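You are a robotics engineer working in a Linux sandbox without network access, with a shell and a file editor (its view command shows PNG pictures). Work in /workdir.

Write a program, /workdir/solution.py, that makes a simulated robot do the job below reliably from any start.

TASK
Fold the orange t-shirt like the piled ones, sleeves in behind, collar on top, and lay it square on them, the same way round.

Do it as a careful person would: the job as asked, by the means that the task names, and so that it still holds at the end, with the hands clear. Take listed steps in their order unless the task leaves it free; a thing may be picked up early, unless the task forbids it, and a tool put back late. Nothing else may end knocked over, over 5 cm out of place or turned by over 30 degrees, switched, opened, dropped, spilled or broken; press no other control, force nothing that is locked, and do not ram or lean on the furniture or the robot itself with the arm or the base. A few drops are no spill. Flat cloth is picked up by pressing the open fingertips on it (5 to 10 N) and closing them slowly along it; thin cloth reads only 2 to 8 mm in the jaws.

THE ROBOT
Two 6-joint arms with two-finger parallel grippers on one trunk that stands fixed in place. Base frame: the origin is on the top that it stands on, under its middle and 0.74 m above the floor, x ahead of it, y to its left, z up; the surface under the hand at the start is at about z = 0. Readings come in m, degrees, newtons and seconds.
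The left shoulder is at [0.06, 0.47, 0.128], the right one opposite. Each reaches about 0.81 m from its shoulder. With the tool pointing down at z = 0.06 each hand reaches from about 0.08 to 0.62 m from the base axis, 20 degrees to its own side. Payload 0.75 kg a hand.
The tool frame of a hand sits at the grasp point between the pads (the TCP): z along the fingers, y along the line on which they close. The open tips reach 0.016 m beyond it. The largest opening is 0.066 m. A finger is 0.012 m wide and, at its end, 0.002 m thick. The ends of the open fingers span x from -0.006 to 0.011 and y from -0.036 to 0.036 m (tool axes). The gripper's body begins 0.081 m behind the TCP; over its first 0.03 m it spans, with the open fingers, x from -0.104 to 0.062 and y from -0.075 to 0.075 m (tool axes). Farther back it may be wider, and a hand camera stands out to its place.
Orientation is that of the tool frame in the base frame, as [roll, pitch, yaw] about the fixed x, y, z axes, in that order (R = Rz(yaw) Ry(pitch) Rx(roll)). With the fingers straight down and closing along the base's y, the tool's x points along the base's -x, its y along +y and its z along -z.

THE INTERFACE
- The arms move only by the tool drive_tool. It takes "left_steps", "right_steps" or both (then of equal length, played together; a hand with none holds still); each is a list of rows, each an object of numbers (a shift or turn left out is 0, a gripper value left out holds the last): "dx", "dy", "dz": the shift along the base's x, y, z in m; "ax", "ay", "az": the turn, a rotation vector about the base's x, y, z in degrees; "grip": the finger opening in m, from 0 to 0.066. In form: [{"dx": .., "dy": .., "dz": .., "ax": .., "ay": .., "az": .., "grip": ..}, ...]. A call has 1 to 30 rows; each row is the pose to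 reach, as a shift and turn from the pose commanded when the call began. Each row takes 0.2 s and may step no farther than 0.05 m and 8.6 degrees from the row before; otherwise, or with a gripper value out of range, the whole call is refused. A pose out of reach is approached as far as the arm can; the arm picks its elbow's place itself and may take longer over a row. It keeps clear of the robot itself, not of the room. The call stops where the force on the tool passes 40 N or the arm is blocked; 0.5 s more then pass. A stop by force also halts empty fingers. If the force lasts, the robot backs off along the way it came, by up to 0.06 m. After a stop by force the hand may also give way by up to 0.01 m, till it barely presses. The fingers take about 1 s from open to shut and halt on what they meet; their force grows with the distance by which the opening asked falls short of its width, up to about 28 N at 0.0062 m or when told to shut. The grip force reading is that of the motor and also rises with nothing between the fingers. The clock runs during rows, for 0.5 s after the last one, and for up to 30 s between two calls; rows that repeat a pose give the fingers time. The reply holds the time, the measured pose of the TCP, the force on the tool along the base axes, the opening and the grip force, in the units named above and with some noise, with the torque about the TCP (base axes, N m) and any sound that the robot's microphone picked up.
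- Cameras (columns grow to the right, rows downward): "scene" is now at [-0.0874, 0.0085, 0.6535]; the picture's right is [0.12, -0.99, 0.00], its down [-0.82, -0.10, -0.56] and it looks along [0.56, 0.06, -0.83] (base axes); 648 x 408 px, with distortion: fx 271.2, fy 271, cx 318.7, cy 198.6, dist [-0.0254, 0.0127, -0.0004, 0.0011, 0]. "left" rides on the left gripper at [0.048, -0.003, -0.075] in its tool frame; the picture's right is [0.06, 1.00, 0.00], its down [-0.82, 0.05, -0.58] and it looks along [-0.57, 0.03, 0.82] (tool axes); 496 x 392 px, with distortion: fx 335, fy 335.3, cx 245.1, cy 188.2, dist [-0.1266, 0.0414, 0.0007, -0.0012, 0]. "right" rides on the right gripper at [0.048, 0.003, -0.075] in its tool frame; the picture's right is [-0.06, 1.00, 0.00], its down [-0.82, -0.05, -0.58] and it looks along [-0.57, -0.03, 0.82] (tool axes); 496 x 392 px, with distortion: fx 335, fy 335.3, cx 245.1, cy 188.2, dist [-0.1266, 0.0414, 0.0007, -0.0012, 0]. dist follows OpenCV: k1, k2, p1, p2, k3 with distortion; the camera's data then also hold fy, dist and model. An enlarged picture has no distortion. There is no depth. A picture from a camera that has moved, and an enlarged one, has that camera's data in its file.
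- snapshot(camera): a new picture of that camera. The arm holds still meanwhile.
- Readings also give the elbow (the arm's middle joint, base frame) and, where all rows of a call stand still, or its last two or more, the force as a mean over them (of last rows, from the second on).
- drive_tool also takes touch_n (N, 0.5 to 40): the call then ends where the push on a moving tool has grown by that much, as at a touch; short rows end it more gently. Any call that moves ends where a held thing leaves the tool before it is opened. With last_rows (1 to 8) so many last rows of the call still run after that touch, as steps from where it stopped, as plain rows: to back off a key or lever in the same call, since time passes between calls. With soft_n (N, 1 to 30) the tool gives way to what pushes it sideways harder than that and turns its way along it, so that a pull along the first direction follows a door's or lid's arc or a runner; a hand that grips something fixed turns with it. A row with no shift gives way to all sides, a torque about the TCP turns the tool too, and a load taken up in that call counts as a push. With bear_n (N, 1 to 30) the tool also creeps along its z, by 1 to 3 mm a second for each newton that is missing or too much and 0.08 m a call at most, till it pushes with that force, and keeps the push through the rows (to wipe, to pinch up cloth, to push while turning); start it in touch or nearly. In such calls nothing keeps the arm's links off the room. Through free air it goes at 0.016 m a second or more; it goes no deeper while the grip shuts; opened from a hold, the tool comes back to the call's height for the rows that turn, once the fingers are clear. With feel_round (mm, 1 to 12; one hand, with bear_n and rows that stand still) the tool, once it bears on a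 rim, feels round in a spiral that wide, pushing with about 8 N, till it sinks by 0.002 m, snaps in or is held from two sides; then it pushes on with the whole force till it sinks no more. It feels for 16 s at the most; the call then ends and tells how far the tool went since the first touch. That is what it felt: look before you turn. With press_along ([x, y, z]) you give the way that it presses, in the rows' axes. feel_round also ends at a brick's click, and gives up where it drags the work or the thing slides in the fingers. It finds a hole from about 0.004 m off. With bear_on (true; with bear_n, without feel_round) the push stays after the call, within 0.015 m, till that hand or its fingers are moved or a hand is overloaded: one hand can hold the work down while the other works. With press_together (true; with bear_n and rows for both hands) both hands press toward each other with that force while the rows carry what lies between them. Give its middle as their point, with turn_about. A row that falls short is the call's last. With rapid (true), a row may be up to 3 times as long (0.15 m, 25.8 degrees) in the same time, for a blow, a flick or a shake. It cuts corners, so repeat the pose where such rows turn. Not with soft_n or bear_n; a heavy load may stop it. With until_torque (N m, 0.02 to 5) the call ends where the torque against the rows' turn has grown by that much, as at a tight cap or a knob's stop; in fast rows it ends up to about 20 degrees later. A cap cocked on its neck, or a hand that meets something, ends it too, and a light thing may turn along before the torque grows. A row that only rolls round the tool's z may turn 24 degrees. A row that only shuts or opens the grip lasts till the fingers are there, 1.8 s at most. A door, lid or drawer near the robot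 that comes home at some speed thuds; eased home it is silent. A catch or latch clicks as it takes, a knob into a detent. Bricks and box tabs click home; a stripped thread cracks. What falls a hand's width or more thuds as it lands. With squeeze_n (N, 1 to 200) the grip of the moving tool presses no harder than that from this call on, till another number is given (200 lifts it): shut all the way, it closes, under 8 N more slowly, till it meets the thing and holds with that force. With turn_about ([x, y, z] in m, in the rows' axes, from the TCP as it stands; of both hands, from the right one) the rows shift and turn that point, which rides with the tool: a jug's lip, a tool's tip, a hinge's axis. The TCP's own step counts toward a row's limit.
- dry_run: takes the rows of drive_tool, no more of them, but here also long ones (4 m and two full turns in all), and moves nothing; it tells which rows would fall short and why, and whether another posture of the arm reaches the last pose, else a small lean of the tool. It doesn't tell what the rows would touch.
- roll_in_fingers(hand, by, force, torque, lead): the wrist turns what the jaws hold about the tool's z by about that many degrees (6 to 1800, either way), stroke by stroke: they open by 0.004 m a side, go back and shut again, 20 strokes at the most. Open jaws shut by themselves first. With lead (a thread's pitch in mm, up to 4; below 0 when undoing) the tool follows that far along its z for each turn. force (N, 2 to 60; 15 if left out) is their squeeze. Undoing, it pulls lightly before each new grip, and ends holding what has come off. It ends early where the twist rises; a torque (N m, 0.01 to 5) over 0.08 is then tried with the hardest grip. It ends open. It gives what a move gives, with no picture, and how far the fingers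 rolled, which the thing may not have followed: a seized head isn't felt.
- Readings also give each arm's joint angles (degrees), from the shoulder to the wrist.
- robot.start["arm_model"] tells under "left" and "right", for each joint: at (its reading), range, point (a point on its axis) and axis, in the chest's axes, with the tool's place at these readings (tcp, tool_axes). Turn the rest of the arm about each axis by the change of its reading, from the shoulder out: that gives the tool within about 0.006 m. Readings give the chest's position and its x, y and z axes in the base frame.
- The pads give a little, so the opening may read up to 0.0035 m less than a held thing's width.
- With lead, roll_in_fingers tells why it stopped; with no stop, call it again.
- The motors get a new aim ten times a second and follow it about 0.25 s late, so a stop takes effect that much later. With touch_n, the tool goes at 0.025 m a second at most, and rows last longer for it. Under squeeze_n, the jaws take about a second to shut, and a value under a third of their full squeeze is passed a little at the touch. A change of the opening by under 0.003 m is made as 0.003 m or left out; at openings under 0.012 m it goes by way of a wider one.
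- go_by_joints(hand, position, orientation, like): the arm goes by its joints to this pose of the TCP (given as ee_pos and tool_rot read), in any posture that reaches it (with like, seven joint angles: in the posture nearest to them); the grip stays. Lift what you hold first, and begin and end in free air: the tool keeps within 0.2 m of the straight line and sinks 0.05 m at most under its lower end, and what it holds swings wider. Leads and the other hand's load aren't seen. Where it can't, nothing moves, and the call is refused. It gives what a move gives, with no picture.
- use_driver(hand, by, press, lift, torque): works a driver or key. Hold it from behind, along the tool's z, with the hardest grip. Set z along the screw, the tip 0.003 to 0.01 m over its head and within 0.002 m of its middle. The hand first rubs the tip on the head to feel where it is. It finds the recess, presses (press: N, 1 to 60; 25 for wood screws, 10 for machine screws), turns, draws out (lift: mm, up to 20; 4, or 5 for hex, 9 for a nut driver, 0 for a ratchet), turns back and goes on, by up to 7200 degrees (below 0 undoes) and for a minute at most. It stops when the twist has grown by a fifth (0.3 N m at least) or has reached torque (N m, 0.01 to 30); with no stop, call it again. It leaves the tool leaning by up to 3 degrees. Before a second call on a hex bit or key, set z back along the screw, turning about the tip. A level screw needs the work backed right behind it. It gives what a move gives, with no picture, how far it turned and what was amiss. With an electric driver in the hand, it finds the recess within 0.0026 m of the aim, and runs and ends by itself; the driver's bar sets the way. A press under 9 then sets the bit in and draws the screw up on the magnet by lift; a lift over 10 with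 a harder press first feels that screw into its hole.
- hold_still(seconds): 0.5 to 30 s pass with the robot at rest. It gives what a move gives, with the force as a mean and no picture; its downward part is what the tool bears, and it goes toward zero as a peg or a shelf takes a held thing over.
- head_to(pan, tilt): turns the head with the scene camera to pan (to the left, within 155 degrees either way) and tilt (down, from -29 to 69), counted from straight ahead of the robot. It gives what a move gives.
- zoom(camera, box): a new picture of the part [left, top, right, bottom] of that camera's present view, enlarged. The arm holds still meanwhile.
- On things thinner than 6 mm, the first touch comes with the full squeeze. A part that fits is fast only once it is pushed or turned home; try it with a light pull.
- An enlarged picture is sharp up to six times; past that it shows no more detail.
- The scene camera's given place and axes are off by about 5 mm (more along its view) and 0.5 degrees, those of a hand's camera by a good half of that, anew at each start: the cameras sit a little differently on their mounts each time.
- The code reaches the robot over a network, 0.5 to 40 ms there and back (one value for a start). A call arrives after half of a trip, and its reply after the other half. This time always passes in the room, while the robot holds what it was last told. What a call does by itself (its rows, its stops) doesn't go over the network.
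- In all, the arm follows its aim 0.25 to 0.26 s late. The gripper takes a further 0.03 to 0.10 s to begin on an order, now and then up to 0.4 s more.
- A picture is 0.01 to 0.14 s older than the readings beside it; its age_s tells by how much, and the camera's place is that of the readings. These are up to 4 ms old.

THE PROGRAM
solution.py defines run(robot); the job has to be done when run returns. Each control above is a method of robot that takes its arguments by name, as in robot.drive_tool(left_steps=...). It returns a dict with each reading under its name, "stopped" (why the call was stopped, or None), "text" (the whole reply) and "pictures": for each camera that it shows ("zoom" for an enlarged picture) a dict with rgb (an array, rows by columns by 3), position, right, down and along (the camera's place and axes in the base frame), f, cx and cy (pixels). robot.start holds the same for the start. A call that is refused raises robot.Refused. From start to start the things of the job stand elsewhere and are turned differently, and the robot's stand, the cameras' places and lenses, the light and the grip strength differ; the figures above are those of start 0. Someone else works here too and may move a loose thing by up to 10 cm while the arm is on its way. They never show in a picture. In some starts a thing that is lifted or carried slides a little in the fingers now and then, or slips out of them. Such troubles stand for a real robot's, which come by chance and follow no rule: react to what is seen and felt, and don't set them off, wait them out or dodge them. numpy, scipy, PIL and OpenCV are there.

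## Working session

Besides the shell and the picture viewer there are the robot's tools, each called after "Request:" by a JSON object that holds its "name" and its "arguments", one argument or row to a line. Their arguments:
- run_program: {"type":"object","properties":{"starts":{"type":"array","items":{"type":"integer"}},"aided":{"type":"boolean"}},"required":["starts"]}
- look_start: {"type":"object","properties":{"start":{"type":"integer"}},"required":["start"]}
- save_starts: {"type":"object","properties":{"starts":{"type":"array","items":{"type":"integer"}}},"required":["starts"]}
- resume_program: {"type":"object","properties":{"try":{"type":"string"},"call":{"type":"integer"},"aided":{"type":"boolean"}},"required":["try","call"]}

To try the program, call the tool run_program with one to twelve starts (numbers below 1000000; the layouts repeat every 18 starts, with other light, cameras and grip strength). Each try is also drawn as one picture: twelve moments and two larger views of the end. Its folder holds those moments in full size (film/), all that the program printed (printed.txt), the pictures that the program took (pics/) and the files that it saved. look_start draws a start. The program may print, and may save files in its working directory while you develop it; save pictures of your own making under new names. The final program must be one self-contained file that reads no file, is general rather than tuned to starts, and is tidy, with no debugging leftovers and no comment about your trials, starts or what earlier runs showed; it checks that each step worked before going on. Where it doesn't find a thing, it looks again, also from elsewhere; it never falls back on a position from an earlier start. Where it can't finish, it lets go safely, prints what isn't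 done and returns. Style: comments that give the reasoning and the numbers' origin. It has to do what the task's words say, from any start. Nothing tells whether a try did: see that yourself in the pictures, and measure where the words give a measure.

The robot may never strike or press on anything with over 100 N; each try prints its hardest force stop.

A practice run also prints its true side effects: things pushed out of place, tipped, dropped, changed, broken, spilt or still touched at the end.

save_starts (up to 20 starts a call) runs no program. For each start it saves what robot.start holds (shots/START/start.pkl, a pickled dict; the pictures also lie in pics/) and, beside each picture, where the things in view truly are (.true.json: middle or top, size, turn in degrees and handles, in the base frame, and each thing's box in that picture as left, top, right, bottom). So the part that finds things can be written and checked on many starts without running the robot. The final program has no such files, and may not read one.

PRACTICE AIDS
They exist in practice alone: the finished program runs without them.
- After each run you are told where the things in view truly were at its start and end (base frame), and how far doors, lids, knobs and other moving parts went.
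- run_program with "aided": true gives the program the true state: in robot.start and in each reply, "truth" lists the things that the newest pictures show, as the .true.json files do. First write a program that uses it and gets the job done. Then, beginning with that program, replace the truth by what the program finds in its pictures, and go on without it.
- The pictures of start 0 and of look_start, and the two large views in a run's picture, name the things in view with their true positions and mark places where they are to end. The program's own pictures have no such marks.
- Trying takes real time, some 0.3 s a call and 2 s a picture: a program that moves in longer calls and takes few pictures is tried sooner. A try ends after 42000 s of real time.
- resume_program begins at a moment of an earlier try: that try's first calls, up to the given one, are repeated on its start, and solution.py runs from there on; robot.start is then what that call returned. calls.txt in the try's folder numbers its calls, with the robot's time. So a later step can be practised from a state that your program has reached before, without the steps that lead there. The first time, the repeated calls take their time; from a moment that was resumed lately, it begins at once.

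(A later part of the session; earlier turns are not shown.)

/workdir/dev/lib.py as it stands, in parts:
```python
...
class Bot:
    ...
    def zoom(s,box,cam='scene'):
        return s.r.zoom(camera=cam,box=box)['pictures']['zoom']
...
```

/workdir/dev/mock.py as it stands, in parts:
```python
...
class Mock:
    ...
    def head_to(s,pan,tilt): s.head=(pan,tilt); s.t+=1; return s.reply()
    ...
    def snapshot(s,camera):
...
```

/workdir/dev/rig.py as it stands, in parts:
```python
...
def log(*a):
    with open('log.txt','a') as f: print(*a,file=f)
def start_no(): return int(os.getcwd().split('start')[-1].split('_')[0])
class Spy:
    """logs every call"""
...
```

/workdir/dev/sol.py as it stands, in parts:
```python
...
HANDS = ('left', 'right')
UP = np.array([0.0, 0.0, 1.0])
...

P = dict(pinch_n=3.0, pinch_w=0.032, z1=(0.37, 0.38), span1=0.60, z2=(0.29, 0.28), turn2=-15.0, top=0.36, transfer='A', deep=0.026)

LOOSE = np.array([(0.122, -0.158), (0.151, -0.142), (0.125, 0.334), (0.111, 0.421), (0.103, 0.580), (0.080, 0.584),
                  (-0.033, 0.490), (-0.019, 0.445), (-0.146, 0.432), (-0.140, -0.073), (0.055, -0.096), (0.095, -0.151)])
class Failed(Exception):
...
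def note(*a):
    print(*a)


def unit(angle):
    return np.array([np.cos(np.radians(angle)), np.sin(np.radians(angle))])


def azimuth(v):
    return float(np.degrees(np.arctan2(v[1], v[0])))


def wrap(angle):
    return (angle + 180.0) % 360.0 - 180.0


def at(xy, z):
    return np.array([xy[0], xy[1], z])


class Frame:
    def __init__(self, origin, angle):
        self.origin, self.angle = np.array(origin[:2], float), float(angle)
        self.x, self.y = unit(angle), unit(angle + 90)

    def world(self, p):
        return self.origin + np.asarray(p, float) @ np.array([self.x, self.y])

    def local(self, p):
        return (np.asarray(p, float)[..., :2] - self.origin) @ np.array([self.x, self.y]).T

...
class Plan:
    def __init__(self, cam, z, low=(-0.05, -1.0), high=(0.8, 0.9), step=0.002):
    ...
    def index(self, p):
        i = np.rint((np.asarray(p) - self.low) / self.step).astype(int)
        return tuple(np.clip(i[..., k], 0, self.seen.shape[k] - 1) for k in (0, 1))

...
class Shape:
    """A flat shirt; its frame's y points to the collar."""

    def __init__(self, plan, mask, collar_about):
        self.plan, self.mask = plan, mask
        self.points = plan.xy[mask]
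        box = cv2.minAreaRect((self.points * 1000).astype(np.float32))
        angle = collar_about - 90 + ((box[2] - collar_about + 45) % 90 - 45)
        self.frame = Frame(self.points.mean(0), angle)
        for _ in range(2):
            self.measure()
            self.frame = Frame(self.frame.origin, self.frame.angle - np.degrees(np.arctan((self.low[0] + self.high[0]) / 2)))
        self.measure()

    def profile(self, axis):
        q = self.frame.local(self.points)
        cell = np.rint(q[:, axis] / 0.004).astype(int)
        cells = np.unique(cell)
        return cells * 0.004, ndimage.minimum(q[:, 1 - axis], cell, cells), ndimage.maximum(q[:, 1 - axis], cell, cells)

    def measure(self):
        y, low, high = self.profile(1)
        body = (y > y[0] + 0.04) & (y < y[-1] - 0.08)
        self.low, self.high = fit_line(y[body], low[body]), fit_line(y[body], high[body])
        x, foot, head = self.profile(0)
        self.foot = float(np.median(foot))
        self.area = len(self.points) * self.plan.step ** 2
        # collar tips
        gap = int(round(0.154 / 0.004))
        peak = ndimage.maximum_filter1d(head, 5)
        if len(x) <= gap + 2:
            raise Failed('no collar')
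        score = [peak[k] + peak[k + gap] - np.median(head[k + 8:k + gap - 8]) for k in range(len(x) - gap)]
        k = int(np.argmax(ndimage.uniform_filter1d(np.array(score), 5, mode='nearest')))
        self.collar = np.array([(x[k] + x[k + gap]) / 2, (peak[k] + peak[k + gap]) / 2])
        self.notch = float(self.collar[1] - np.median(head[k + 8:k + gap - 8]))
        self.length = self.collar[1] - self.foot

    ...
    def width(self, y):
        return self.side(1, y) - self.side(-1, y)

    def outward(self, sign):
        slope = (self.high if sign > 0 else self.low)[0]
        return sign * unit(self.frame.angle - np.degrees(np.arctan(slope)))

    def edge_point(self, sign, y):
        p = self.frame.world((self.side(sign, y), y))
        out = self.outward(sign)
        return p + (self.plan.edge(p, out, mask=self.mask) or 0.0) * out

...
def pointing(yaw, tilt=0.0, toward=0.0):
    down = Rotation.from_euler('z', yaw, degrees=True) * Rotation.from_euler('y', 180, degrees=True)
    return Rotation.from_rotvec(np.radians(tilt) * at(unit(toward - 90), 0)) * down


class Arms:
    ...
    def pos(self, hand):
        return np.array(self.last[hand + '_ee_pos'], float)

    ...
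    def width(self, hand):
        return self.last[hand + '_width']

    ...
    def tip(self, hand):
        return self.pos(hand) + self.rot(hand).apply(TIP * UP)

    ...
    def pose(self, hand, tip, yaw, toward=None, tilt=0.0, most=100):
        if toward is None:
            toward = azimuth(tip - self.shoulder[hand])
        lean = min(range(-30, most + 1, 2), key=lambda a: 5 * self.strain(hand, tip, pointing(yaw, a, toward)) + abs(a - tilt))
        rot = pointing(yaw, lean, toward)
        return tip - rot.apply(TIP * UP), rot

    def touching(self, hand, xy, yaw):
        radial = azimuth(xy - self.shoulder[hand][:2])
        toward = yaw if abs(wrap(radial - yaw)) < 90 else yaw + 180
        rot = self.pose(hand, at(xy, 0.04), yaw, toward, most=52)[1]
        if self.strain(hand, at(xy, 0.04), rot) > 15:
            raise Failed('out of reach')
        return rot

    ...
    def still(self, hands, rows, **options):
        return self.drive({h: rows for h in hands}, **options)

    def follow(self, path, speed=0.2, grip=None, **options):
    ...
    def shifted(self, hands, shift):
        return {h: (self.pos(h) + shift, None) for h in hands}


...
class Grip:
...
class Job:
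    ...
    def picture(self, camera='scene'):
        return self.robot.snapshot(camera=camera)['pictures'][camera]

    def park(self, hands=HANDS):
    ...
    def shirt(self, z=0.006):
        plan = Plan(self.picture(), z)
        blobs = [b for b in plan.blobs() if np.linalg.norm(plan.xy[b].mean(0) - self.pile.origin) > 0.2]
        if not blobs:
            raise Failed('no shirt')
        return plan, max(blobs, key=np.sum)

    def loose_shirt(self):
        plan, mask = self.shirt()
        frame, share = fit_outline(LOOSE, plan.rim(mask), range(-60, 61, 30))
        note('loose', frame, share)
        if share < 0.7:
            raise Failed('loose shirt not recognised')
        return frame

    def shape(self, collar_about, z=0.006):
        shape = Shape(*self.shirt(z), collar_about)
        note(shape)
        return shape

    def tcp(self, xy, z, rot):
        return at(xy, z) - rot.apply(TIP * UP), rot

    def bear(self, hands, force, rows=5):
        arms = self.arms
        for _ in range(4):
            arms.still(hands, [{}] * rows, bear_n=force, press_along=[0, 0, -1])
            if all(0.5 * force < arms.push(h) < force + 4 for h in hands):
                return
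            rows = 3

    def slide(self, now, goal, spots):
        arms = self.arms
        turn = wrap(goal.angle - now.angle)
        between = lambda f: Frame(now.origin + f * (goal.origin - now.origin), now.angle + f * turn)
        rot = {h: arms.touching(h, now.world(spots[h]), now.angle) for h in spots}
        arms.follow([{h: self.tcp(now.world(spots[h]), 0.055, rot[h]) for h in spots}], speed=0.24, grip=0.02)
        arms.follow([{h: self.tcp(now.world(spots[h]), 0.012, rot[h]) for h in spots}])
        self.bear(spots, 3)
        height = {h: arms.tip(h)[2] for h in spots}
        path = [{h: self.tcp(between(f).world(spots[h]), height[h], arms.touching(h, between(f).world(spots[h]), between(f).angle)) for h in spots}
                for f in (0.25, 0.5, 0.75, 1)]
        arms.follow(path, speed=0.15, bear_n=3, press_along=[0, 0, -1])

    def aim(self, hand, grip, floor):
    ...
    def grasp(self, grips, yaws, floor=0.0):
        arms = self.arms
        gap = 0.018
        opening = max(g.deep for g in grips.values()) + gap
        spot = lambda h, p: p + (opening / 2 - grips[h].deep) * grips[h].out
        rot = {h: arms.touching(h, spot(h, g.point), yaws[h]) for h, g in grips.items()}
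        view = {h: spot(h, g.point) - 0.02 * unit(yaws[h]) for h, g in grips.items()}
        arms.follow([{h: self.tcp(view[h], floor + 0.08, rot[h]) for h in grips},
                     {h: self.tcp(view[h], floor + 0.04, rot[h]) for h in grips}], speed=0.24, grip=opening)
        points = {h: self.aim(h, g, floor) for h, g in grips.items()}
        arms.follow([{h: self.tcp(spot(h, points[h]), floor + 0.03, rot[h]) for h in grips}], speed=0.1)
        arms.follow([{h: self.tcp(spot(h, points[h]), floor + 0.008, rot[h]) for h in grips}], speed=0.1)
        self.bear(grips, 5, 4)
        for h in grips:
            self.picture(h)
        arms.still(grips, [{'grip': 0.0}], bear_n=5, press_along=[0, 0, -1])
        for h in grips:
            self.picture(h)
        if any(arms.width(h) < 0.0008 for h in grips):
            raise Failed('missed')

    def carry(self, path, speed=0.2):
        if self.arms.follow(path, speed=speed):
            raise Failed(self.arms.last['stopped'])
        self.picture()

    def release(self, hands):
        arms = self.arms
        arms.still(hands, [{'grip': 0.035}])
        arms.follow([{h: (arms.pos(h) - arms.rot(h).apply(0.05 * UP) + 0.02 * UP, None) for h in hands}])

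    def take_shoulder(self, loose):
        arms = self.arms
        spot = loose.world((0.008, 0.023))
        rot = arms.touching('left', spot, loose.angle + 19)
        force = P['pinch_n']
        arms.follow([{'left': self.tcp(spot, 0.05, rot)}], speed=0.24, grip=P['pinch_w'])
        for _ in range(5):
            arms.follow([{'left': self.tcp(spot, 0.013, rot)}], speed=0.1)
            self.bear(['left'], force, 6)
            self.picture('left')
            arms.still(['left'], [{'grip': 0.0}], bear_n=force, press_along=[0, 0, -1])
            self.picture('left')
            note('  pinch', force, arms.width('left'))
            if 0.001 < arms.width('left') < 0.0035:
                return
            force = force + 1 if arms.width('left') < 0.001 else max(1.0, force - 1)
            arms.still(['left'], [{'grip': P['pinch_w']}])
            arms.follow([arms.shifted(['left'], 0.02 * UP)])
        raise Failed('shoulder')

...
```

View /workdir/view/a.png

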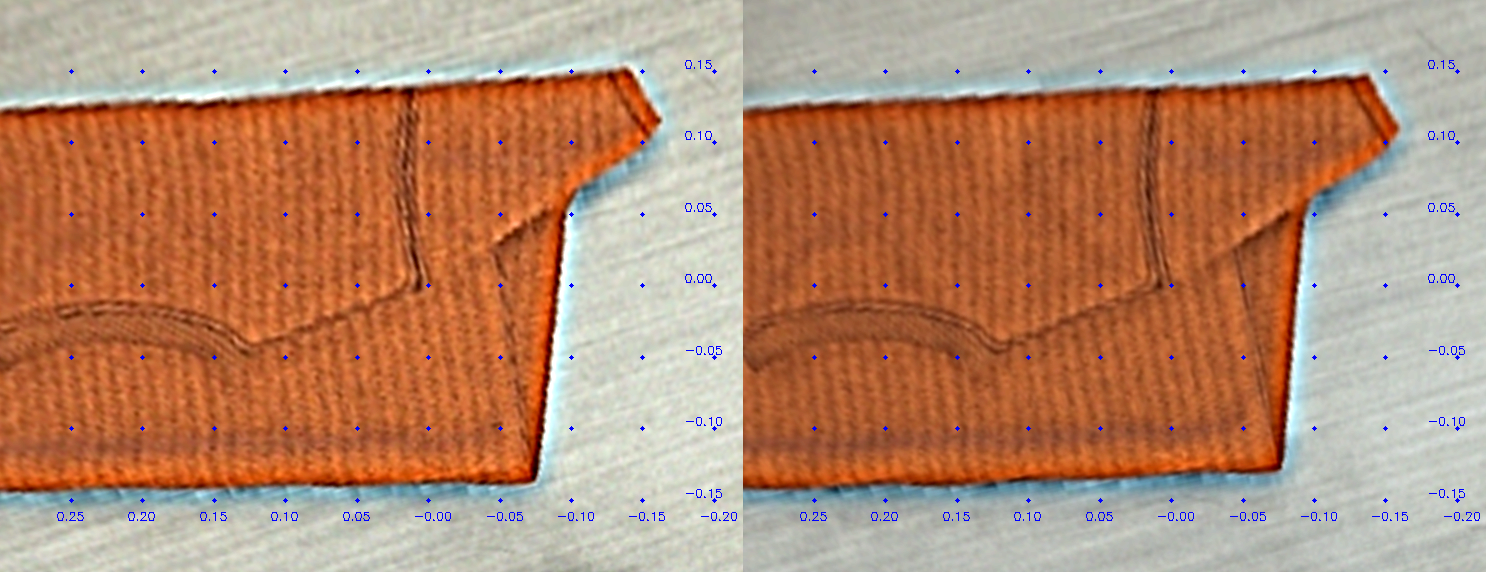

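```bash
cd /workdir; cp dev/sol.py dev/sol_007.py; python - <<'E'
s=open('dev/sol.py').read()
head=s[:s.index('    def take_shoulder(self, loose):')]
head=head.replace("P = dict(pinch_n=3.0, pinch_w=0.032, z1=(0.37, 0.38), span1=0.60, z2=(0.29, 0.28), turn2=-15.0, top=0.36, transfer='A', deep=0.026)",
"P = dict(pinch_n=2.0, pinch_w=0.04, mirror=False, s=0.08, far_u=0.29, apex=0.30, back=0.17, slack=0.0, alpha=55.0)")
head=head.replace("""    def __init__(self, plan, mask, collar_about):
        self.plan, self.mask = plan, mask
""","""    def __init__(self, plan, mask, collar_about, straight=1.0):
        self.plan, self.mask, self.straight = plan, mask, straight
""").replace("body = (y > y[0] + 0.04) & (y < y[-1] - 0.08)","body = (y > y[0] + 0.04) & (y < min(y[-1] - 0.08, y[0] + self.straight))")
head=head.replace("""    def shape(self, collar_about, z=0.006):
        shape = Shape(*self.shirt(z), collar_about)""","""    def shape(self, collar_about, z=0.006, straight=1.0):
        shape = Shape(*self.shirt(z), collar_about, straight)""")
head=head.replace("""        self.bear(grips, 5, 4)
        for h in grips:
            self.picture(h)
""","""        self.bear(grips, 5, 4)
""")
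head=head.replace("""    def slide(self, now, goal, spots):
        arms = self.arms
        turn = wrap(goal.angle - now.angle)
        between = lambda f: Frame(now.origin + f * (goal.origin - now.origin), now.angle + f * turn)
        rot = {h: arms.touching(h, now.world(spots[h]), now.angle) for h in spots}
        arms.follow([{h: self.tcp(now.world(spots[h]), 0.055, rot[h]) for h in spots}], speed=0.24, grip=0.02)
        arms.follow([{h: self.tcp(now.world(spots[h]), 0.012, rot[h]) for h in spots}])
        self.bear(spots, 3)
        height = {h: arms.tip(h)[2] for h in spots}
        path = [{h: self.tcp(between(f).world(spots[h]), height[h], arms.touching(h, between(f).world(spots[h]), between(f).angle)) for h in spots}
                for f in (0.25, 0.5, 0.75, 1)]
        arms.follow(path, speed=0.15, bear_n=3, press_along=[0, 0, -1])
""","""    def slide(self, now, goal, spots, yaw, top=0.012):
        arms = self.arms
        poses = lambda z: {h: arms.pose(h, at(now.world(spots[h]), z), yaw) for h in spots}
        arms.follow([poses(top + 0.045)], speed=0.24, grip=0.012)
        arms.follow([poses(top)])
        self.push_along(now, goal, dict.fromkeys(spots, yaw))

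    def push_along(self, now, goal, yaws):
        arms = self.arms
        self.bear(yaws, 3)
        turn = wrap(goal.angle - now.angle)
        path = []
        for f in (0.25, 0.5, 0.75, 1):
            frame = Frame(now.origin + f * (goal.origin - now.origin), now.angle + f * turn)
            path.append({h: arms.pose(h, at(frame.world(now.local(arms.tip(h))), arms.tip(h)[2]), yaws[h] + f * turn) for h in yaws})
        arms.follow(path, speed=0.15, bear_n=3, press_along=[0, 0, -1])
""")
tail='''    def take_shoulder(self, hand, loose, spot):
        arms = self.arms
        rot = arms.touching(hand, spot, loose.angle + 35)
        force = P['pinch_n']
        arms.follow([{hand: self.tcp(spot, 0.05, rot)}], speed=0.24, grip=P['pinch_w'])
        for _ in range(4):
            arms.follow([{hand: self.tcp(spot, 0.013, rot)}], speed=0.1)
            self.bear([hand], force, 6)
            arms.still([hand], [{'grip': 0.0}], bear_n=force, press_along=[0, 0, -1])
            self.picture(hand)
            arms.follow([arms.shifted([hand], 0.04 * UP)], speed=0.06)
            self.picture(hand)
            note('  pinch', force, arms.width(hand))
            if 0.001 < arms.width(hand) < 0.0034:
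                return
            force = force + 1 if arms.width(hand) < 0.001 else max(1.0, force - 1)
            arms.follow([{hand: self.tcp(spot, 0.015, rot)}], speed=0.1)
            arms.still([hand], [{'grip': P['pinch_w']}])
            arms.follow([arms.shifted([hand], 0.02 * UP)])
        raise Failed('shoulder')

    def first_side(self):
        arms = self.arms
        mirror = P['mirror']
        self.top, self.hem = top, hem = HANDS[::-1] if mirror else HANDS
        loose = self.loose_shirt()
        goal = Frame((0.33, 0.05), -19) if mirror else Frame((0.30, 0.02), -19)
        self.slide(loose, goal, {'left': (0.037, 0.38), 'right': (0.035, 0.019)}, loose.angle)
        self.park()
        loose = self.loose_shirt()
        edge, inward = np.array([0, 0.007]) + P['s'] * unit(-54.8), unit(35.2)
        if P['s'] < 0.12:
            spot = edge + 0.013 * inward
            self.take_shoulder(top, loose, loose.world(spot))
            u, v, twist = 0.2 - spot[1], spot[0] - 0.005, -35
            yaw = loose.angle + 35
        else:
            spot = edge + 0.022 * inward
            yaw = loose.angle - 55
            self.grasp({top: Grip(loose.world(edge), -unit(loose.angle + 35), unit(loose.angle - 55), 0.02, 0.022)}, {top: yaw})
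            u, v, twist = 0.215 - spot[1], spot[0], 55
        here = arms.pos(top)
        aside = np.array([-0.13, -0.17, 0.17]) if mirror else np.array([0, 0.16, 0.16])
        self.carry([arms.shifted([top], 0.04 * UP), {top: (at(here + aside, aside[2]), pointing(yaw + (40 if mirror else -40 if twist < 0 else -8)))}])
        self.grasp({hem: Grip(loose.world((0.045, -0.094)), unit(loose.angle - 96), unit(loose.angle - 6))}, {hem: loose.angle - 6})
        # frame: origin on the first fold, midway along the shirt; x across it, y to the collar
        frame = Frame((0.61, self.middle + 0.04), 180) if mirror else Frame((0.165, self.middle), 0)
        flap = {top: u - 0.143, hem: 0.2225 - 0.143}
        y = {top: 0.31 - v - P['slack'], hem: -0.30}

        def sheet(x, z, lean, turned=0.0, slack=0.0):
            along = unit(90 - lean)
            return {h: arms.pose(h, at(frame.world((x + flap[h] * along[0], y[h] * (1 - slack))), z + flap[h] * along[1]),
                                 frame.angle - 90 + (turned * twist if h == top else 0), frame.angle + 180 * mirror) for h in HANDS}

        def tips(x, z, turned):
            return {h: arms.pose(h, at(frame.world((x(flap[h]), y[h])), z(flap[h])),
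                                 frame.angle - 90 + (turned * twist if h == top else 0), frame.angle + 180 * mirror) for h in HANDS}
        lift = 0.25 if mirror else 0.17
        self.carry([arms.shifted(HANDS, 0.05 * UP), sheet(lift, 0.19, 0, slack=0.17), sheet(lift + 0.05, 0.31, 0)])
        self.carry([sheet(0.32, 0.45, 0), sheet(0.42, 0.49, 0)])
        self.carry([sheet(0.385, 0.40, -5), sheet(0.07, 0.075, -35), tips(lambda f: 0.033 - f + 0.5 * max(0, f - 0.11), lambda f: max(0.09, 0.85 * f), -0.5)])
        self.carry([tips(lambda f: 0.0, lambda f: 0.9 * f + 0.005, 0), tips(lambda f: 0.6 * f, lambda f: 0.5 * f + 0.01, 0.5), tips(lambda f: f - 0.01, lambda f: 0.018, 1)])
        self.release(HANDS)
        self.park()
        self.collar_about = frame.angle + 90

    def second_side(self):
        arms, top, hem = self.arms, self.top, self.hem
        shape = self.shape(self.collar_about, straight=0.33)
        frame = shape.frame
        x, _, head = shape.profile(0)
        station = shape.collar[0] + P['far_u']
        near = np.abs(x - station) < 0.025
        line = np.polyfit(x[near], head[near], 1)
        out = frame.angle + 90 + np.degrees(np.arctan(line[0]))
        grips = {top: Grip(frame.world((station, np.polyval(line, station))), unit(out)),
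                 hem: Grip(shape.edge_point(1, shape.end(1, False) + 0.018), shape.outward(1), -frame.y)}
        yaws = {top: out - 90, hem: frame.angle + 90}
        self.grasp(grips, yaws)
        # frame of the strip: origin in the middle of the shoulder line
        low = np.arctan(shape.low[0])
        strip = Frame(frame.world((shape.side(-1, shape.collar[1] - 0.06) + 0.143, shape.collar[1] - 0.06)), frame.angle - np.degrees(low))
        held = {h: strip.local(arms.tip(h)) for h in HANDS}
        fold = 0.143 + 0.015
        flap = {h: held[h][0] - fold for h in HANDS}
        turn = {top: 2 * wrap(strip.angle - out), hem: 0.0}
        note('  flap', flap, turn)
        more = dict.fromkeys(HANDS, 0.0)

        def tips(across, up, f, z=0.016):
            return {h: arms.pose(h, at(strip.world((fold + across * flap[h] - more[h], held[h][1])), z + up * flap[h]), yaws[h] + f * turn[h]) for h in HANDS}
        self.carry([tips(0.95, 0.15, 0.05), tips(0.55, 0.55, 0.25), tips(0, 0.85, 0.5), tips(-0.45, 0.5, 0.75), tips(-0.7, 0.2, 0.9)])
        plan = Plan(self.picture(), 0.008)
        stations, widths = [], []
        for y in np.arange(-0.16, -0.52, -0.04):
            ends = [plan.edge(strip.world((side * 0.16, y)), side * strip.x, 0.06, 0.08) for side in (1, -1)]
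            if None not in ends:
                stations.append(y)
                widths.append(0.32 + sum(ends))
        note('  widths', np.round(stations, 2), np.round(widths, 3))
        self.carry([tips(-0.93, 0, 1)])
        yaws = {h: yaws[h] + turn[h] for h in HANDS}
        strip = Frame(strip.world((0.015, 0)), strip.angle)
        near_end = Frame((0.305, -0.115), -10)
        goal = Frame(near_end.world((0, 0.025)), 170) if P['mirror'] else Frame(near_end.world((0, 0.63)), -10)
        self.push_along(strip, goal, yaws)
        self.release(HANDS)
        self.park()
        self.collar_about = goal.angle + 90

    def halve(self):
        arms, mirror = self.arms, P['mirror']
        shape = self.shape(self.collar_about)
        along = -shape.frame.y if mirror else shape.frame.y
        deep = 0.034 if mirror else 0.026
        grips = {}
        for h, sign in zip(HANDS, (1, -1) if mirror else (-1, 1)):
            y = shape.end(sign, mirror)
            x = shape.side(sign, y + (-0.04 if mirror else 0.04)) - sign * 0.022
            grips[h] = Grip(shape.frame.world((x, y)), -along, shape.outward(sign), 0.022, deep)
        angle = azimuth(along)
        yaws = {'left': angle - 90, 'right': angle + 90}
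        self.grasp(grips, yaws)
        frame = Frame((arms.tip('left') + arms.tip('right')) / 2, angle)
        side = {h: frame.local(arms.tip(h))[1] for h in HANDS}
        more = dict.fromkeys(HANDS, 0.0)
        tips = lambda x, z: {h: arms.pose(h, at(frame.world((x + more[h], side[h])), z), yaws[h]) for h in HANDS}
        apex, back = P['apex'], P['back']
        self.carry([tips(-0.01, 0.05), tips(-0.6 * back, 0.5 * apex), tips(-back, apex)])
        end = -back + 0.635 - 0.72 * apex
        goal = end - deep + (0.012 if mirror else -0.005)
        self.carry([tips(goal - 0.31, min(apex, 0.29)), tips(goal - 0.16, 0.17), tips(goal - 0.07, 0.075)])
        for h in HANDS:
            p = frame.world((end, side[h] * 0.85))
            found = Plan(self.picture(h), 0.004, p - 0.15, p + 0.15, 0.001).edge(p, along, 0.08, 0.09)
            note('  end', h, found)
            more[h] = found
        known = [m for m in more.values() if m is not None] or [0.0]
        more = {h: np.mean(known) for h in HANDS}
        self.carry([tips(goal - 0.025, 0.035), tips(goal, 0.022)])
        self.release(HANDS)
        self.park()
        self.collar_about = angle

    def flip(self):
        arms = self.arms
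        shape = self.shape(self.collar_about, 0.01)
        now = Frame(shape.frame.origin, shape.frame.angle)
        self.slide(now, Frame((0.42, 0.0), 60), {'left': (0.06, 0.09), 'right': (-0.06, -0.09)}, now.angle - 33, 0.025)
        self.park()
        shape = self.shape(150, 0.01)
        grips = {}
        for h, sign in zip(HANDS, (1, -1)):
            y = shape.end(sign, True)
            grips[h] = Grip(shape.frame.world((shape.side(sign, y - 0.04) - sign * 0.026, y)), shape.frame.y, shape.outward(sign), 0.026, 0.044)
        angle = shape.frame.angle - 90
        self.grasp(grips, {'left': angle - 90, 'right': angle + 90})
        start = Frame((arms.tip('left') + arms.tip('right')) / 2, angle)
        span = np.linalg.norm(arms.tip('left') - arms.tip('right'))
        tips = lambda f, x, z, tilt=0: {h: arms.pose(h, at(f.world((x, side * span / 2)), z), f.angle - side * 90) for h, side in zip(HANDS, (1, -1))}
        end = Frame((0.27, -0.17), P['alpha'])
        half = Frame((start.world((0.12, 0)) + end.origin) / 2, (start.angle + end.angle) / 2)
        self.carry([tips(start, 0.01, 0.06), tips(start, 0.1, 0.25), tips(start, 0.14, 0.335)])
        self.carry([tips(half, 0, 0.335), tips(end, -0.01, 0.335)])
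        self.carry([tips(end, 0.01, 0.29), tips(end, 0.24, 0.07), tips(end, 0.30, 0.022)])
        self.release(HANDS)
        self.park()
        self.collar_about = end.angle

    def transfer(self):
        arms, pile = self.arms, self.pile
        shape = self.shape(self.collar_about, 0.01)
        corner = shape.frame.world((shape.side(1, shape.foot + 0.03), shape.foot))
        out = shape.frame.angle - 45
        self.grasp({'right': Grip(corner - 0.008 * unit(out), unit(out), deep=0.034)}, {'right': out + 90 if False else out - 90 + 180})
        heading = shape.frame.angle - 51.5
        last = pile.angle - 141.5
        lead = 0.28
        a0 = arms.tip('right')[:2] - lead * unit(heading)
        a1 = pile.world((-0.18, -0.143)) - (0.042 + lead) * unit(last)
        reach = np.linalg.norm(a1 - a0)
        t = np.linspace(0, 1, 25)[:, None]
        m0, m1 = 1.0 * reach * unit(heading), 0.55 * reach * unit(last)
        axle = (2 * t**3 - 3 * t**2 + 1) * a0 + (t**3 - 2 * t**2 + t) * m0 + (3 * t**2 - 2 * t**3) * a1 + (t**3 - t**2) * m1
        way = (6 * t**2 - 6 * t) * (a0 - a1) + (3 * t**2 - 4 * t + 1) * m0 + (3 * t**2 - 2 * t) * m1
        angles = np.degrees(np.unwrap(np.arctan2(way[:, 1], way[:, 0])))
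        path = []
        for p, a in zip(axle, angles):
            k = p + lead * unit(a)
            outside = np.max(np.abs(pile.local(k)) - (0.186, 0.143))
            z = np.interp(outside, (-0.03, 0.0, 0.04, 0.12), (0.053, 0.06, 0.06, 0.025)) if pile.local(k)[1] > 0 else 0.053
            path.append({'right': arms.pose('right', at(k, z), out + 90 + a - angles[0])})
        note('  path', np.round([p['right'][0] for p in path[::3]], 2).tolist())
        self.robot.head_to(pan=-35, tilt=45)
        for part in (path[1:7], path[7:12], path[12:17], path[17:21], path[21:]):
            self.carry(part, 0.12)
        self.release(['right'])
        arms.follow([{'right': (np.array([0.2, -0.25, 0.2]), pointing(0))}])
        self.picture()
'''
open('dev/sol.py','w').write(head+tail)
E
cat > dev/t2.py <<'E'
import sys; sys.path.insert(0,'/workdir/dev')
import mock,sol,rig; from sol import *
rig.log=print
half=np.array([(-0.143,-0.63),(0.2485,-0.63),(0.2485,-0.25),(0.31,-0.25),(0.373,-0.11),(0.214,0),(0.093,0.043),(0.077,0.06),(0.04,0.038),(-0.04,0.038),(-0.077,0.06),(-0.093,0.043),(-0.143,0.025)])
for v in [dict(mirror=False,s=0.08),dict(mirror=True,s=0.08),dict(mirror=False,s=0.184,apex=0.38,back=0.1)]:
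    P.update(v); print('=====',v); mi=P['mirror']
    m=mock.Mock(); job=Job(rig.Spy(m) if len(sys.argv)>1 else m); job.pile=Frame((0.45,-0.65),10)
    m.polys=[(Frame((0.44,-0.22),5).world(LOOSE),0.006)]
    old=job.slide
    def slide(now,goal,*a):
        old(now,goal,*a); m.polys=[(goal.world(now.local(m.polys[0][0])),0.006)]
    job.slide=slide
    job.park(); job.first_side(); print('-- second')
    m.polys=[((Frame((0.467,-0.27),180) if mi else Frame((0.308,0.31),0)).world(half),0.006)]; job.second_side(); print('-- halve')
    e=Frame((0.305,-0.115),-10)
    m.polys=[((Frame(e.world((0,0.025)),170) if mi else Frame(e.world((0,0.63)),-10)).world(mock.strip(0.143,0.143,0.69)+[0,0.06]),0.006)]; job.halve()
    m.polys=[(Frame((0.345,0.16),-10).world(mock.strip(0.143,0.143,0.36)),0.006)]
    if not mi:
        print('-- flip'); job.flip(); m.polys=[(Frame((0.48,0.13),-35).world(mock.strip(0.143,0.143,0.36)),0.006)]
    print('-- transfer'); job.transfer(); print('t',m.t)
E
python dev/t2.py 2>&1 | cut -c1-260
```

```text
===== {'mirror': False, 's': 0.08}
loose Frame([ 0.44 -0.22], 5.0) 1.0
loose Frame([0.3  0.02], -19.0) 1.0
  pinch 2.0 0.0025
  aim right -3.469446951953614e-17 None
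   !! right 1 [ 0.12 -0.3   0.11] roll 161 ... [ 0.12 -0.3   0.11] roll 161
-- second
Shape Frame([0.376 0.021], -0.0) length 0.691 widths 0.392 0.392 collar->low 0.142 ->high 0.250 notch 0.019 area 0.281
  aim left -0.0010000000000000356 None
  aim right -0.0010000000000000356 0.01599999999999996
  flap {'left': np.float64(0.12829819947403764), 'right': np.float64(0.08600000000000008)} {'left': np.float64(-112.2508112835173), 'right': 0.0}
  widths [] []
-- halve
Shape Frame([0.363 0.215], -10.0) length 0.690 widths 0.288 0.287 collar->low 0.148 ->high 0.140 notch 0.020 area 0.195
  aim left -0.0010000000000000356 0.021999999999999964
  aim right -0.0020000000000000365 0.020999999999999963
  end left None
  end right None
-- flip
Shape Frame([ 0.31  -0.026], -10.2) length 0.358 widths 0.287 0.287 collar->low 0.143 ->high 0.143 notch 0.020 area 0.098
Shape Frame([0.418 0.002], 60.1) length 0.358 widths 0.287 0.286 collar->low 0.143 ->high 0.143 notch 0.020 area 0.098
  aim left 0.00499999999999997 0.02699999999999997
  aim right 0.001999999999999967 0.023999999999999966
-- transfer
Shape Frame([ 0.369 -0.025], -35.1) length 0.358 widths 0.286 0.286 collar->low 0.143 ->high 0.143 notch 0.020 area 0.098
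  aim right 0.005999999999999971 None
  path [[0.39, -0.24, 0.04], [0.44, -0.31, 0.04], [0.49, -0.4, 0.05], [0.54, -0.49, 0.08], [0.57, -0.58, 0.07], [0.59, -0.67, 0.07], [0.57, -0.75, 0.07], [0.5, -0.82, 0.07], [0.33, -0.79, 0.07]]
t 152.60000000000005
===== {'mirror': True, 's': 0.08}
loose Frame([ 0.44 -0.22], 5.0) 1.0
loose Frame([0.33 0.05], -19.0) 1.0
  pinch 2.0 0.0025
  aim left 0.0009999999999999662 None
-- second
Shape Frame([0.401 0.019], 180.0) length 0.692 widths 0.394 0.394 collar->low 0.147 ->high 0.247 notch 0.020 area 0.282
  aim right -0.0010000000000000356 None
  aim left -0.0010000000000000356 0.01899999999999996
  flap {'left': np.float64(0.08900000000000027), 'right': np.float64(0.1328646352625129)} {'right': np.float64(-108.7353621980015), 'left': 0.0}
  widths [] []
-- halve
Shape Frame([0.361 0.2  ], 170.1) length 0.690 widths 0.288 0.288 collar->low 0.144 ->high 0.144 notch 0.021 area 0.195
  aim left 0.002999999999999968 0.021999999999999964
  aim right 0.001999999999999967 0.019999999999999962
  end left None
  end right None
-- transfer
Shape Frame([ 0.31  -0.026], -10.2) length 0.358 widths 0.287 0.287 collar->low 0.143 ->high 0.143 notch 0.020 area 0.098
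  aim right 0.007999999999999972 None
  path [[0.42, -0.21, 0.04], [0.46, -0.29, 0.04], [0.51, -0.38, 0.04], [0.55, -0.47, 0.08], [0.58, -0.57, 0.07], [0.6, -0.66, 0.07], [0.58, -0.75, 0.07], [0.5, -0.81, 0.07], [0.33, -0.79, 0.07]]
t 120.60000000000004
===== {'mirror': False, 's': 0.184, 'apex': 0.38, 'back': 0.1}
loose Frame([ 0.44 -0.22], 5.0) 1.0
loose Frame([0.3  0.02], -19.0) 1.0
  aim left 0.012999999999999977 0.01799999999999996
  aim right -3.469446951953614e-17 None
   !! left 1 [0.34 0.02 0.21] far 0.603 ... [0.34 0.02 0.21] far 0.603
   !! left 5 [0.47 0.19 0.65] far 0.603 ... [0.57 0.19 0.69] far 0.675
   !! left 3 [0.56 0.19 0.67] far 0.652 ... [0.53 0.19 0.62] far 0.605
   !! right 1 [ 0.12 -0.3   0.11] roll 161 ... [ 0.12 -0.3   0.11] roll 161
-- second
Shape Frame([0.376 0.021], -0.0) length 0.691 widths 0.392 0.392 collar->low 0.142 ->high 0.250 notch 0.019 area 0.281
  aim left -0.0010000000000000356 None
  aim right -0.0010000000000000356 0.01599999999999996
  flap {'left': np.float64(0.12829819947403764), 'right': np.float64(0.08600000000000008)} {'left': np.float64(-112.2508112835173), 'right': 0.0}
  widths [] []
-- halve
Shape Frame([0.363 0.215], -10.0) length 0.690 widths 0.288 0.287 collar->low 0.148 ->high 0.140 notch 0.020 area 0.195
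  aim left -0.0010000000000000356 0.021999999999999964
  aim right -0.0020000000000000365 0.020999999999999963
  end left None
  end right None
-- flip
Shape Frame([ 0.31  -0.026], -10.2) length 0.358 widths 0.287 0.287 collar->low 0.143 ->high 0.143 notch 0.020 area 0.098
Shape Frame([0.418 0.002], 60.1) length 0.358 widths 0.287 0.286 collar->low 0.143 ->high 0.143 notch 0.020 area 0.098
  aim left 0.00499999999999997 0.02699999999999997
  aim right 0.001999999999999967 0.023999999999999966
-- transfer
Shape Frame([ 0.369 -0.025], -35.1) length 0.358 widths 0.286 0.286 collar->low 0.143 ->high 0.143 notch 0.020 area 0.098
  aim right 0.005999999999999971 None
  path [[0.39, -0.24, 0.04], [0.44, -0.31, 0.04], [0.49, -0.4, 0.05], [0.54, -0.49, 0.08], [0.57, -0.58, 0.07], [0.59, -0.67, 0.07], [0.57, -0.75, 0.07], [0.5, -0.82, 0.07], [0.33, -0.79, 0.07]]
t 152.00000000000006
```

```bash
cd /workdir; python - <<'E'
s=open('dev/sol.py').read()
s=s.replace("goal = Frame((0.33, 0.05), -19) if mirror else Frame((0.30, 0.02), -19)","goal = Frame((0.35, 0.055), -19) if mirror else Frame((0.30, 0.05), -19)")
a=s.index("        if P['s'] < 0.12:"); b=s.index("        self.grasp({hem: Grip(loose.world((0.045")
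s=s[:a]+'''        spot = edge + 0.013 * inward
        self.take_shoulder(top, loose, loose.world(spot))
        u, v, twist = 0.2 - spot[1], spot[0] - 0.005, -35
        aside = at(loose.world((-0.14, 0.01)), 0.14) if mirror else at(loose.world(spot + (-0.05, 0.17)), 0.15)
        self.carry([arms.shifted([top], 0.04 * UP), {top: arms.pose(top, aside, loose.angle + (50 if mirror else -5))}])
'''+s[b:]
s=s.replace("""        self.carry([arms.shifted(HANDS, 0.05 * UP), sheet(lift, 0.19, 0, slack=0.17), sheet(lift + 0.05, 0.31, 0)])""",
"""        round_ = [{'right': arms.pose('right', np.array([0.21, -0.06, 0.22]), 55), 'left': arms.pose('left', np.array([0.45, 0.07, 0.18]), 25)}] if mirror else []
        self.carry([arms.shifted(HANDS, 0.05 * UP), *round_, sheet(lift, 0.19, 0, slack=0.17), sheet(lift + 0.05, 0.31, 0)])""")
s=s.replace("slack=0.0, alpha","slack=0.007, alpha").replace("out + 90 if False else out - 90 + 180","out + 90")
open('dev/sol.py','w').write(s)
E
sed -i 's/,dict(mirror=False,s=0.184,apex=0.38,back=0.1)/,dict(mirror=True,s=0.05,apex=0.38,back=0.1,far_u=0.34),dict(mirror=False,s=0.095,far_u=0.34)/' dev/t2.py; python dev/t2.py 2>&1 | grep -E '=====|!!|^--|Error|Failed|^t ' | cut -c1-200
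cat > solution.py <<'E'
import sys; sys.path.insert(0,'/workdir/dev')
import rig, sol, traceback, numpy as np
from sol import *
V={1:dict(s=0.08),
   3:dict(s=0.05,apex=0.38,back=0.1,far_u=0.25),
   8:dict(s=0.065,far_u=0.34,apex=0.26,back=0.2),
   2:dict(s=0.095,pinch_n=2.5),
   9:dict(mirror=True,s=0.08),
   13:dict(mirror=True,s=0.05,apex=0.38,back=0.1,far_u=0.25),
   17:dict(mirror=True,s=0.095,far_u=0.34,apex=0.26,back=0.2,pinch_n=2.5)}
def piles(spy):
    r=spy.snapshot(camera='scene'); rig.log('TRUTH',[(t['centre'],t['yaw']) for t in r['truth'] if 'folded' in t['name']])
def push_test(job,spy):
    arms,pile=job.arms,job.pile; spy.head_to(pan=-45,tilt=42)
    p=lambda y,z,x=0:{'right':arms.pose('right',at(pile.world((x,y)),z),pile.angle-90)}
    arms.follow([p(-0.19,0.1),p(-0.19,0.01)],grip=0.06)
    for y in (-0.14,-0.12,-0.08):
        arms.follow([p(y,0.01)],speed=0.05,touch_n=15); rig.log(arms.last['right_wrist_force']); piles(spy)
    arms.follow([p(-0.2,0.02),p(-0.2,0.1),p(0.05,0.1),p(0.05,0.05)],grip=0.04)
    job.bear(['right'],5); piles(spy)
    arms.follow([{'right':(arms.pos('right')+[0,-0.06,0],None)}],speed=0.1,bear_n=5,press_along=[0,0,-1]); rig.log(arms.last['right_wrist_force']); piles(spy)
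    arms.follow([arms.shifted(['right'],0.1*UP)])
def drag_test(job,spy):
    arms,pile=job.arms,job.pile
    loose=job.loose_shirt(); c=loose.world((-0.14,-0.073)); out=loose.angle-135
    job.grasp({'right':Grip(c-0.008*unit(out),unit(out),deep=0.034)},{'right':out+90})
    spy.head_to(pan=-35,tilt=45)
    p=lambda x,y,z:{'right':arms.pose('right',at(pile.world((x,y)),z),pile.angle)}
    for q in [(-0.05,0.2,0.06),(0,0.08,0.056),(0,-0.03,0.053),(0,-0.14,0.053)]:
        job.carry([p(*q)],0.12); rig.log(arms.last['right_wrist_force'])
    piles(spy); job.release(['right'])
    arms.follow([p(0,0.02,0.1),p(0,0.02,0.055)],grip=0.03); job.bear(['right'],3); piles(spy)
    arms.follow([{'right':(arms.pos('right')+[0.04,-0.05,0],None)}],speed=0.1,bear_n=3,press_along=[0,0,-1]); piles(spy)
    arms.follow([arms.shifted(['right'],0.1*UP)]); piles(spy)
def run(robot):
    n=rig.start_no(); sol.note=rig.log; sol.P.update(V.get(n,{})); rig.log(sol.P)
    spy=rig.Spy(robot); job=sol.Job(spy)
    try:
        job.park(); spy.head_to(pan=-45,tilt=42); job.picture()
        t=spy.truth['folded work t-shirt']; rig.log(t); job.pile=sol.Frame(t['centre'],t['yaw']+90)
        spy.head_to(pan=-5,tilt=50)
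        if n==0: return push_test(job,spy)
        if n==6: return drag_test(job,spy)
        job.first_side(); job.second_side(); job.halve()
        if not P['mirror']: job.flip()
        job.transfer(); piles(spy); spy.zoom(camera='scene',box=[230,70,490,260])
    except Exception:
        rig.log(traceback.format_exc()); job.picture()
E
```

```text
===== {'mirror': False, 's': 0.08}
   !! right 1 [ 0.12 -0.3   0.11] roll 161 ... [ 0.12 -0.3   0.11] roll 161
-- second
-- halve
-- flip
-- transfer
t 152.40000000000006
===== {'mirror': True, 's': 0.08}
-- second
-- halve
-- transfer
t 120.80000000000003
===== {'mirror': True, 's': 0.05, 'apex': 0.38, 'back': 0.1, 'far_u': 0.34}
-- second
-- halve
-- transfer
t 120.20000000000002
===== {'mirror': False, 's': 0.095, 'far_u': 0.34}
   !! right 1 [ 0.12 -0.3   0.11] roll 161 ... [ 0.12 -0.3   0.11] roll 161
-- second
-- halve
-- flip
-- transfer
t 153.00000000000006
```

Request:
{"name": "run_program", "arguments": {
  "starts": [0,6,1,3,8,2,9,13,17],
  "aided": true
}}

```text
start 0: the program ran to its end; ended at 27 s after 20 calls; force stops 0; side effects: none; picture: runs/008_start0/film.png
truly, at the start (base frame, m): work t-shirt middle [0.305, 0.002, 0.007], its own corners (two of the hem, then the upper outer ends) [[0.471, 0.162, 0.002], [0.259, -0.288, 0.002], [0.268, -0.342, 0.008], [0.506, 0.33, 0.018]], the middle of its top edge [0.261, 0.04, 0.01], 46% lying open
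truly, at the end (base frame, m): work t-shirt middle [0.305, 0.002, 0.007], its own corners (two of the hem, then the upper outer ends) [[0.471, 0.162, 0.002], [0.259, -0.288, 0.002], [0.268, -0.342, 0.008], [0.506, 0.33, 0.018]], the middle of its top edge [0.261, 0.04, 0.01], 46% lying open; folded work t-shirt middle [0.384, -0.574, 0.029], turned -90.0 degrees; folded work t-shirt middle [0.401, -0.583, 0.009], turned -93.0 degrees

start 6: the program ran to its end; ended at 33 s after 32 calls; force stops 0; side effects: none; picture: runs/008_start6/film.png
truly, at the start (base frame, m): work t-shirt middle [0.389, 0.047, 0.007], its own corners (two of the hem, then the upper outer ends) [[0.567, 0.191, 0.002], [0.317, -0.238, 0.002], [0.321, -0.292, 0.008], [0.618, 0.356, 0.018]], the middle of its top edge [0.348, 0.089, 0.01], 46% lying open
truly, at the end (base frame, m): work t-shirt middle [0.426, -0.417, 0.034], its own corners (two of the hem, then the upper outer ends) [[0.441, -0.215, 0.002], [0.448, -0.54, 0.046], [0.51, -0.434, 0.04], [0.341, -0.075, 0.019]], the middle of its top edge [0.389, -0.441, 0.052], 36% lying open; folded work t-shirt middle [0.442, -0.568, 0.029], turned -87.0 degrees; folded work t-shirt middle [0.458, -0.567, 0.009], turned -89.0 degrees

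start 1: the program ran to its end; ended at 65 s after 51 calls; force stops 0; side effects: none; picture: runs/008_start1/film.png
truly, at the start (base frame, m): work t-shirt middle [0.359, -0.02, 0.007], its own corners (two of the hem, then the upper outer ends) [[0.499, 0.163, 0.002], [0.356, -0.313, 0.002], [0.373, -0.365, 0.008], [0.509, 0.335, 0.018]], the middle of its top edge [0.309, 0.012, 0.01], 45% lying open
truly, at the end (base frame, m): work t-shirt middle [0.376, 0.229, 0.007], its own corners (two of the hem, then the upper outer ends) [[0.541, 0.39, 0.002], [0.337, -0.047, 0.002], [0.305, -0.067, 0.007], [0.567, 0.559, 0.019]], the middle of its top edge [0.332, 0.258, 0.01], 44% lying open; folded work t-shirt middle [0.381, -0.633, 0.029], turned -71.0 degrees; folded work t-shirt middle [0.396, -0.637, 0.009], turned -74.0 degrees

start 3: the program ran to its end; ended at 67 s after 49 calls; force stops 0; side effects: none; picture: runs/008_start3/film.png
truly, at the start (base frame, m): work t-shirt middle [0.417, -0.065, 0.007], its own corners (two of the hem, then the upper outer ends) [[0.574, 0.104, 0.002], [0.386, -0.357, 0.002], [0.398, -0.41, 0.008], [0.599, 0.273, 0.018]], the middle of its top edge [0.37, -0.029, 0.01], 46% lying open; folded work t-shirt middle [0.452, -0.654, 0.029], turned -80.0 degrees; folded work t-shirt middle [0.468, -0.65, 0.009], turned -83.0 degrees
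truly, at the end (base frame, m): work t-shirt middle [0.374, 0.206, 0.007], its own corners (two of the hem, then the upper outer ends) [[0.535, 0.37, 0.002], [0.336, -0.081, 0.002], [0.315, -0.111, 0.007], [0.564, 0.536, 0.018]], the middle of its top edge [0.329, 0.236, 0.01], 45% lying open; folded work t-shirt middle [0.452, -0.654, 0.029], turned -80.0 degrees; folded work t-shirt middle [0.468, -0.65, 0.009], turned -83.0 degrees

start 8: the program ran to its end; ended at 63 s after 42 calls; force stops 0; side effects: none; picture: runs/008_start8/film.png
truly, at the start (base frame, m): work t-shirt middle [0.433, -0.028, 0.007], its own corners (two of the hem, then the upper outer ends) [[0.519, 0.186, 0.002], [0.509, -0.311, 0.002], [0.54, -0.356, 0.008], [0.482, 0.354, 0.018]], the middle of its top edge [0.377, -0.011, 0.01], 46% lying open; folded work t-shirt middle [0.399, -0.583, 0.029], turned -82.0 degrees; folded work t-shirt middle [0.415, -0.58, 0.009], turned -84.0 degrees
truly, at the end (base frame, m): work t-shirt middle [0.343, 0.028, 0.006], its own corners (two of the hem, then the upper outer ends) [[0.555, -0.338, 0.002], [0.235, -0.32, 0.02], [0.143, 0.245, 0.006], [0.598, 0.208, 0.001]], the middle of its top edge [0.32, 0.314, 0.002], 79% lying open; folded work t-shirt middle [0.399, -0.583, 0.029], turned -82.0 degrees; folded work t-shirt middle [0.415, -0.58, 0.009], turned -84.0 degrees

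start 2: the program ran to its end; ended at 60 s after 53 calls; force stops 0; side effects: none; picture: runs/008_start2/film.png
truly, at the start (base frame, m): work t-shirt middle [0.353, 0.044, 0.007], its own corners (two of the hem, then the upper outer ends) [[0.444, 0.255, 0.002], [0.422, -0.241, 0.002], [0.451, -0.287, 0.008], [0.412, 0.424, 0.018]], the middle of its top edge [0.297, 0.062, 0.01], 46% lying open
truly, at the end (base frame, m): work t-shirt middle [0.376, 0.213, 0.008], its own corners (two of the hem, then the upper outer ends) [[0.537, 0.377, 0.002], [0.33, -0.042, 0.008], [0.305, -0.076, 0.007], [0.564, 0.546, 0.019]], the middle of its top edge [0.331, 0.244, 0.01], 44% lying open; folded work t-shirt middle [0.439, -0.581, 0.029], turned -88.0 degrees; folded work t-shirt middle [0.456, -0.587, 0.009], turned -91.0 degrees

start 9: the program ran to its end; ended at 69 s after 51 calls; force stops 0; side effects: none; picture: runs/008_start9/film.png
truly, at the start (base frame, m): work t-shirt middle [0.416, 0.057, 0.007], its own corners (two of the hem, then the upper outer ends) [[0.519, 0.263, 0.002], [0.469, -0.231, 0.002], [0.495, -0.279, 0.008], [0.497, 0.433, 0.018]], the middle of its top edge [0.362, 0.079, 0.01], 46% lying open
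truly, at the end (base frame, m): work t-shirt middle [0.416, 0.213, 0.007], its own corners (two of the hem, then the upper outer ends) [[0.57, 0.384, 0.002], [0.383, -0.045, 0.002], [0.365, -0.099, 0.007], [0.592, 0.554, 0.016]], the middle of its top edge [0.37, 0.245, 0.01], 44% lying open

start 13: the program ran to its end; ended at 53 s after 40 calls; force stops 0; side effects: work tee is still touched; picture: runs/008_start13/film.png
truly, at the start (base frame, m): work t-shirt middle [0.364, -0.03, 0.007], its own corners (two of the hem, then the upper outer ends) [[0.559, 0.093, 0.002], [0.259, -0.304, 0.002], [0.257, -0.358, 0.008], [0.627, 0.25, 0.018]], the middle of its top edge [0.328, 0.017, 0.01], 46% lying open
truly, at the end (base frame, m): work t-shirt middle [0.378, 0.249, 0.021], its own corners (two of the hem, then the upper outer ends) [[0.593, 0.385, 0.002], [0.375, -0.054, 0.002], [0.165, 0.083, 0.04], [0.594, 0.54, 0.003]], the middle of its top edge [0.346, 0.251, 0.01], 38% lying open

start 17: the program ran to its end; ended at 71 s after 52 calls; force stops 0; side effects: none; picture: runs/008_start17/film.png
truly, at the start (base frame, m): work t-shirt middle [0.428, -0.031, 0.007], its own corners (two of the hem, then the upper outer ends) [[0.553, 0.163, 0.002], [0.449, -0.323, 0.002], [0.47, -0.373, 0.008], [0.549, 0.335, 0.018]], the middle of its top edge [0.376, -0.003, 0.01], 45% lying open
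truly, at the end (base frame, m): work t-shirt middle [0.429, 0.207, 0.008], its own corners (two of the hem, then the upper outer ends) [[0.585, 0.376, 0.002], [0.387, -0.054, 0.014], [0.372, -0.083, 0.013], [0.609, 0.545, 0.019]], the middle of its top edge [0.383, 0.238, 0.01], 44% lying open
```

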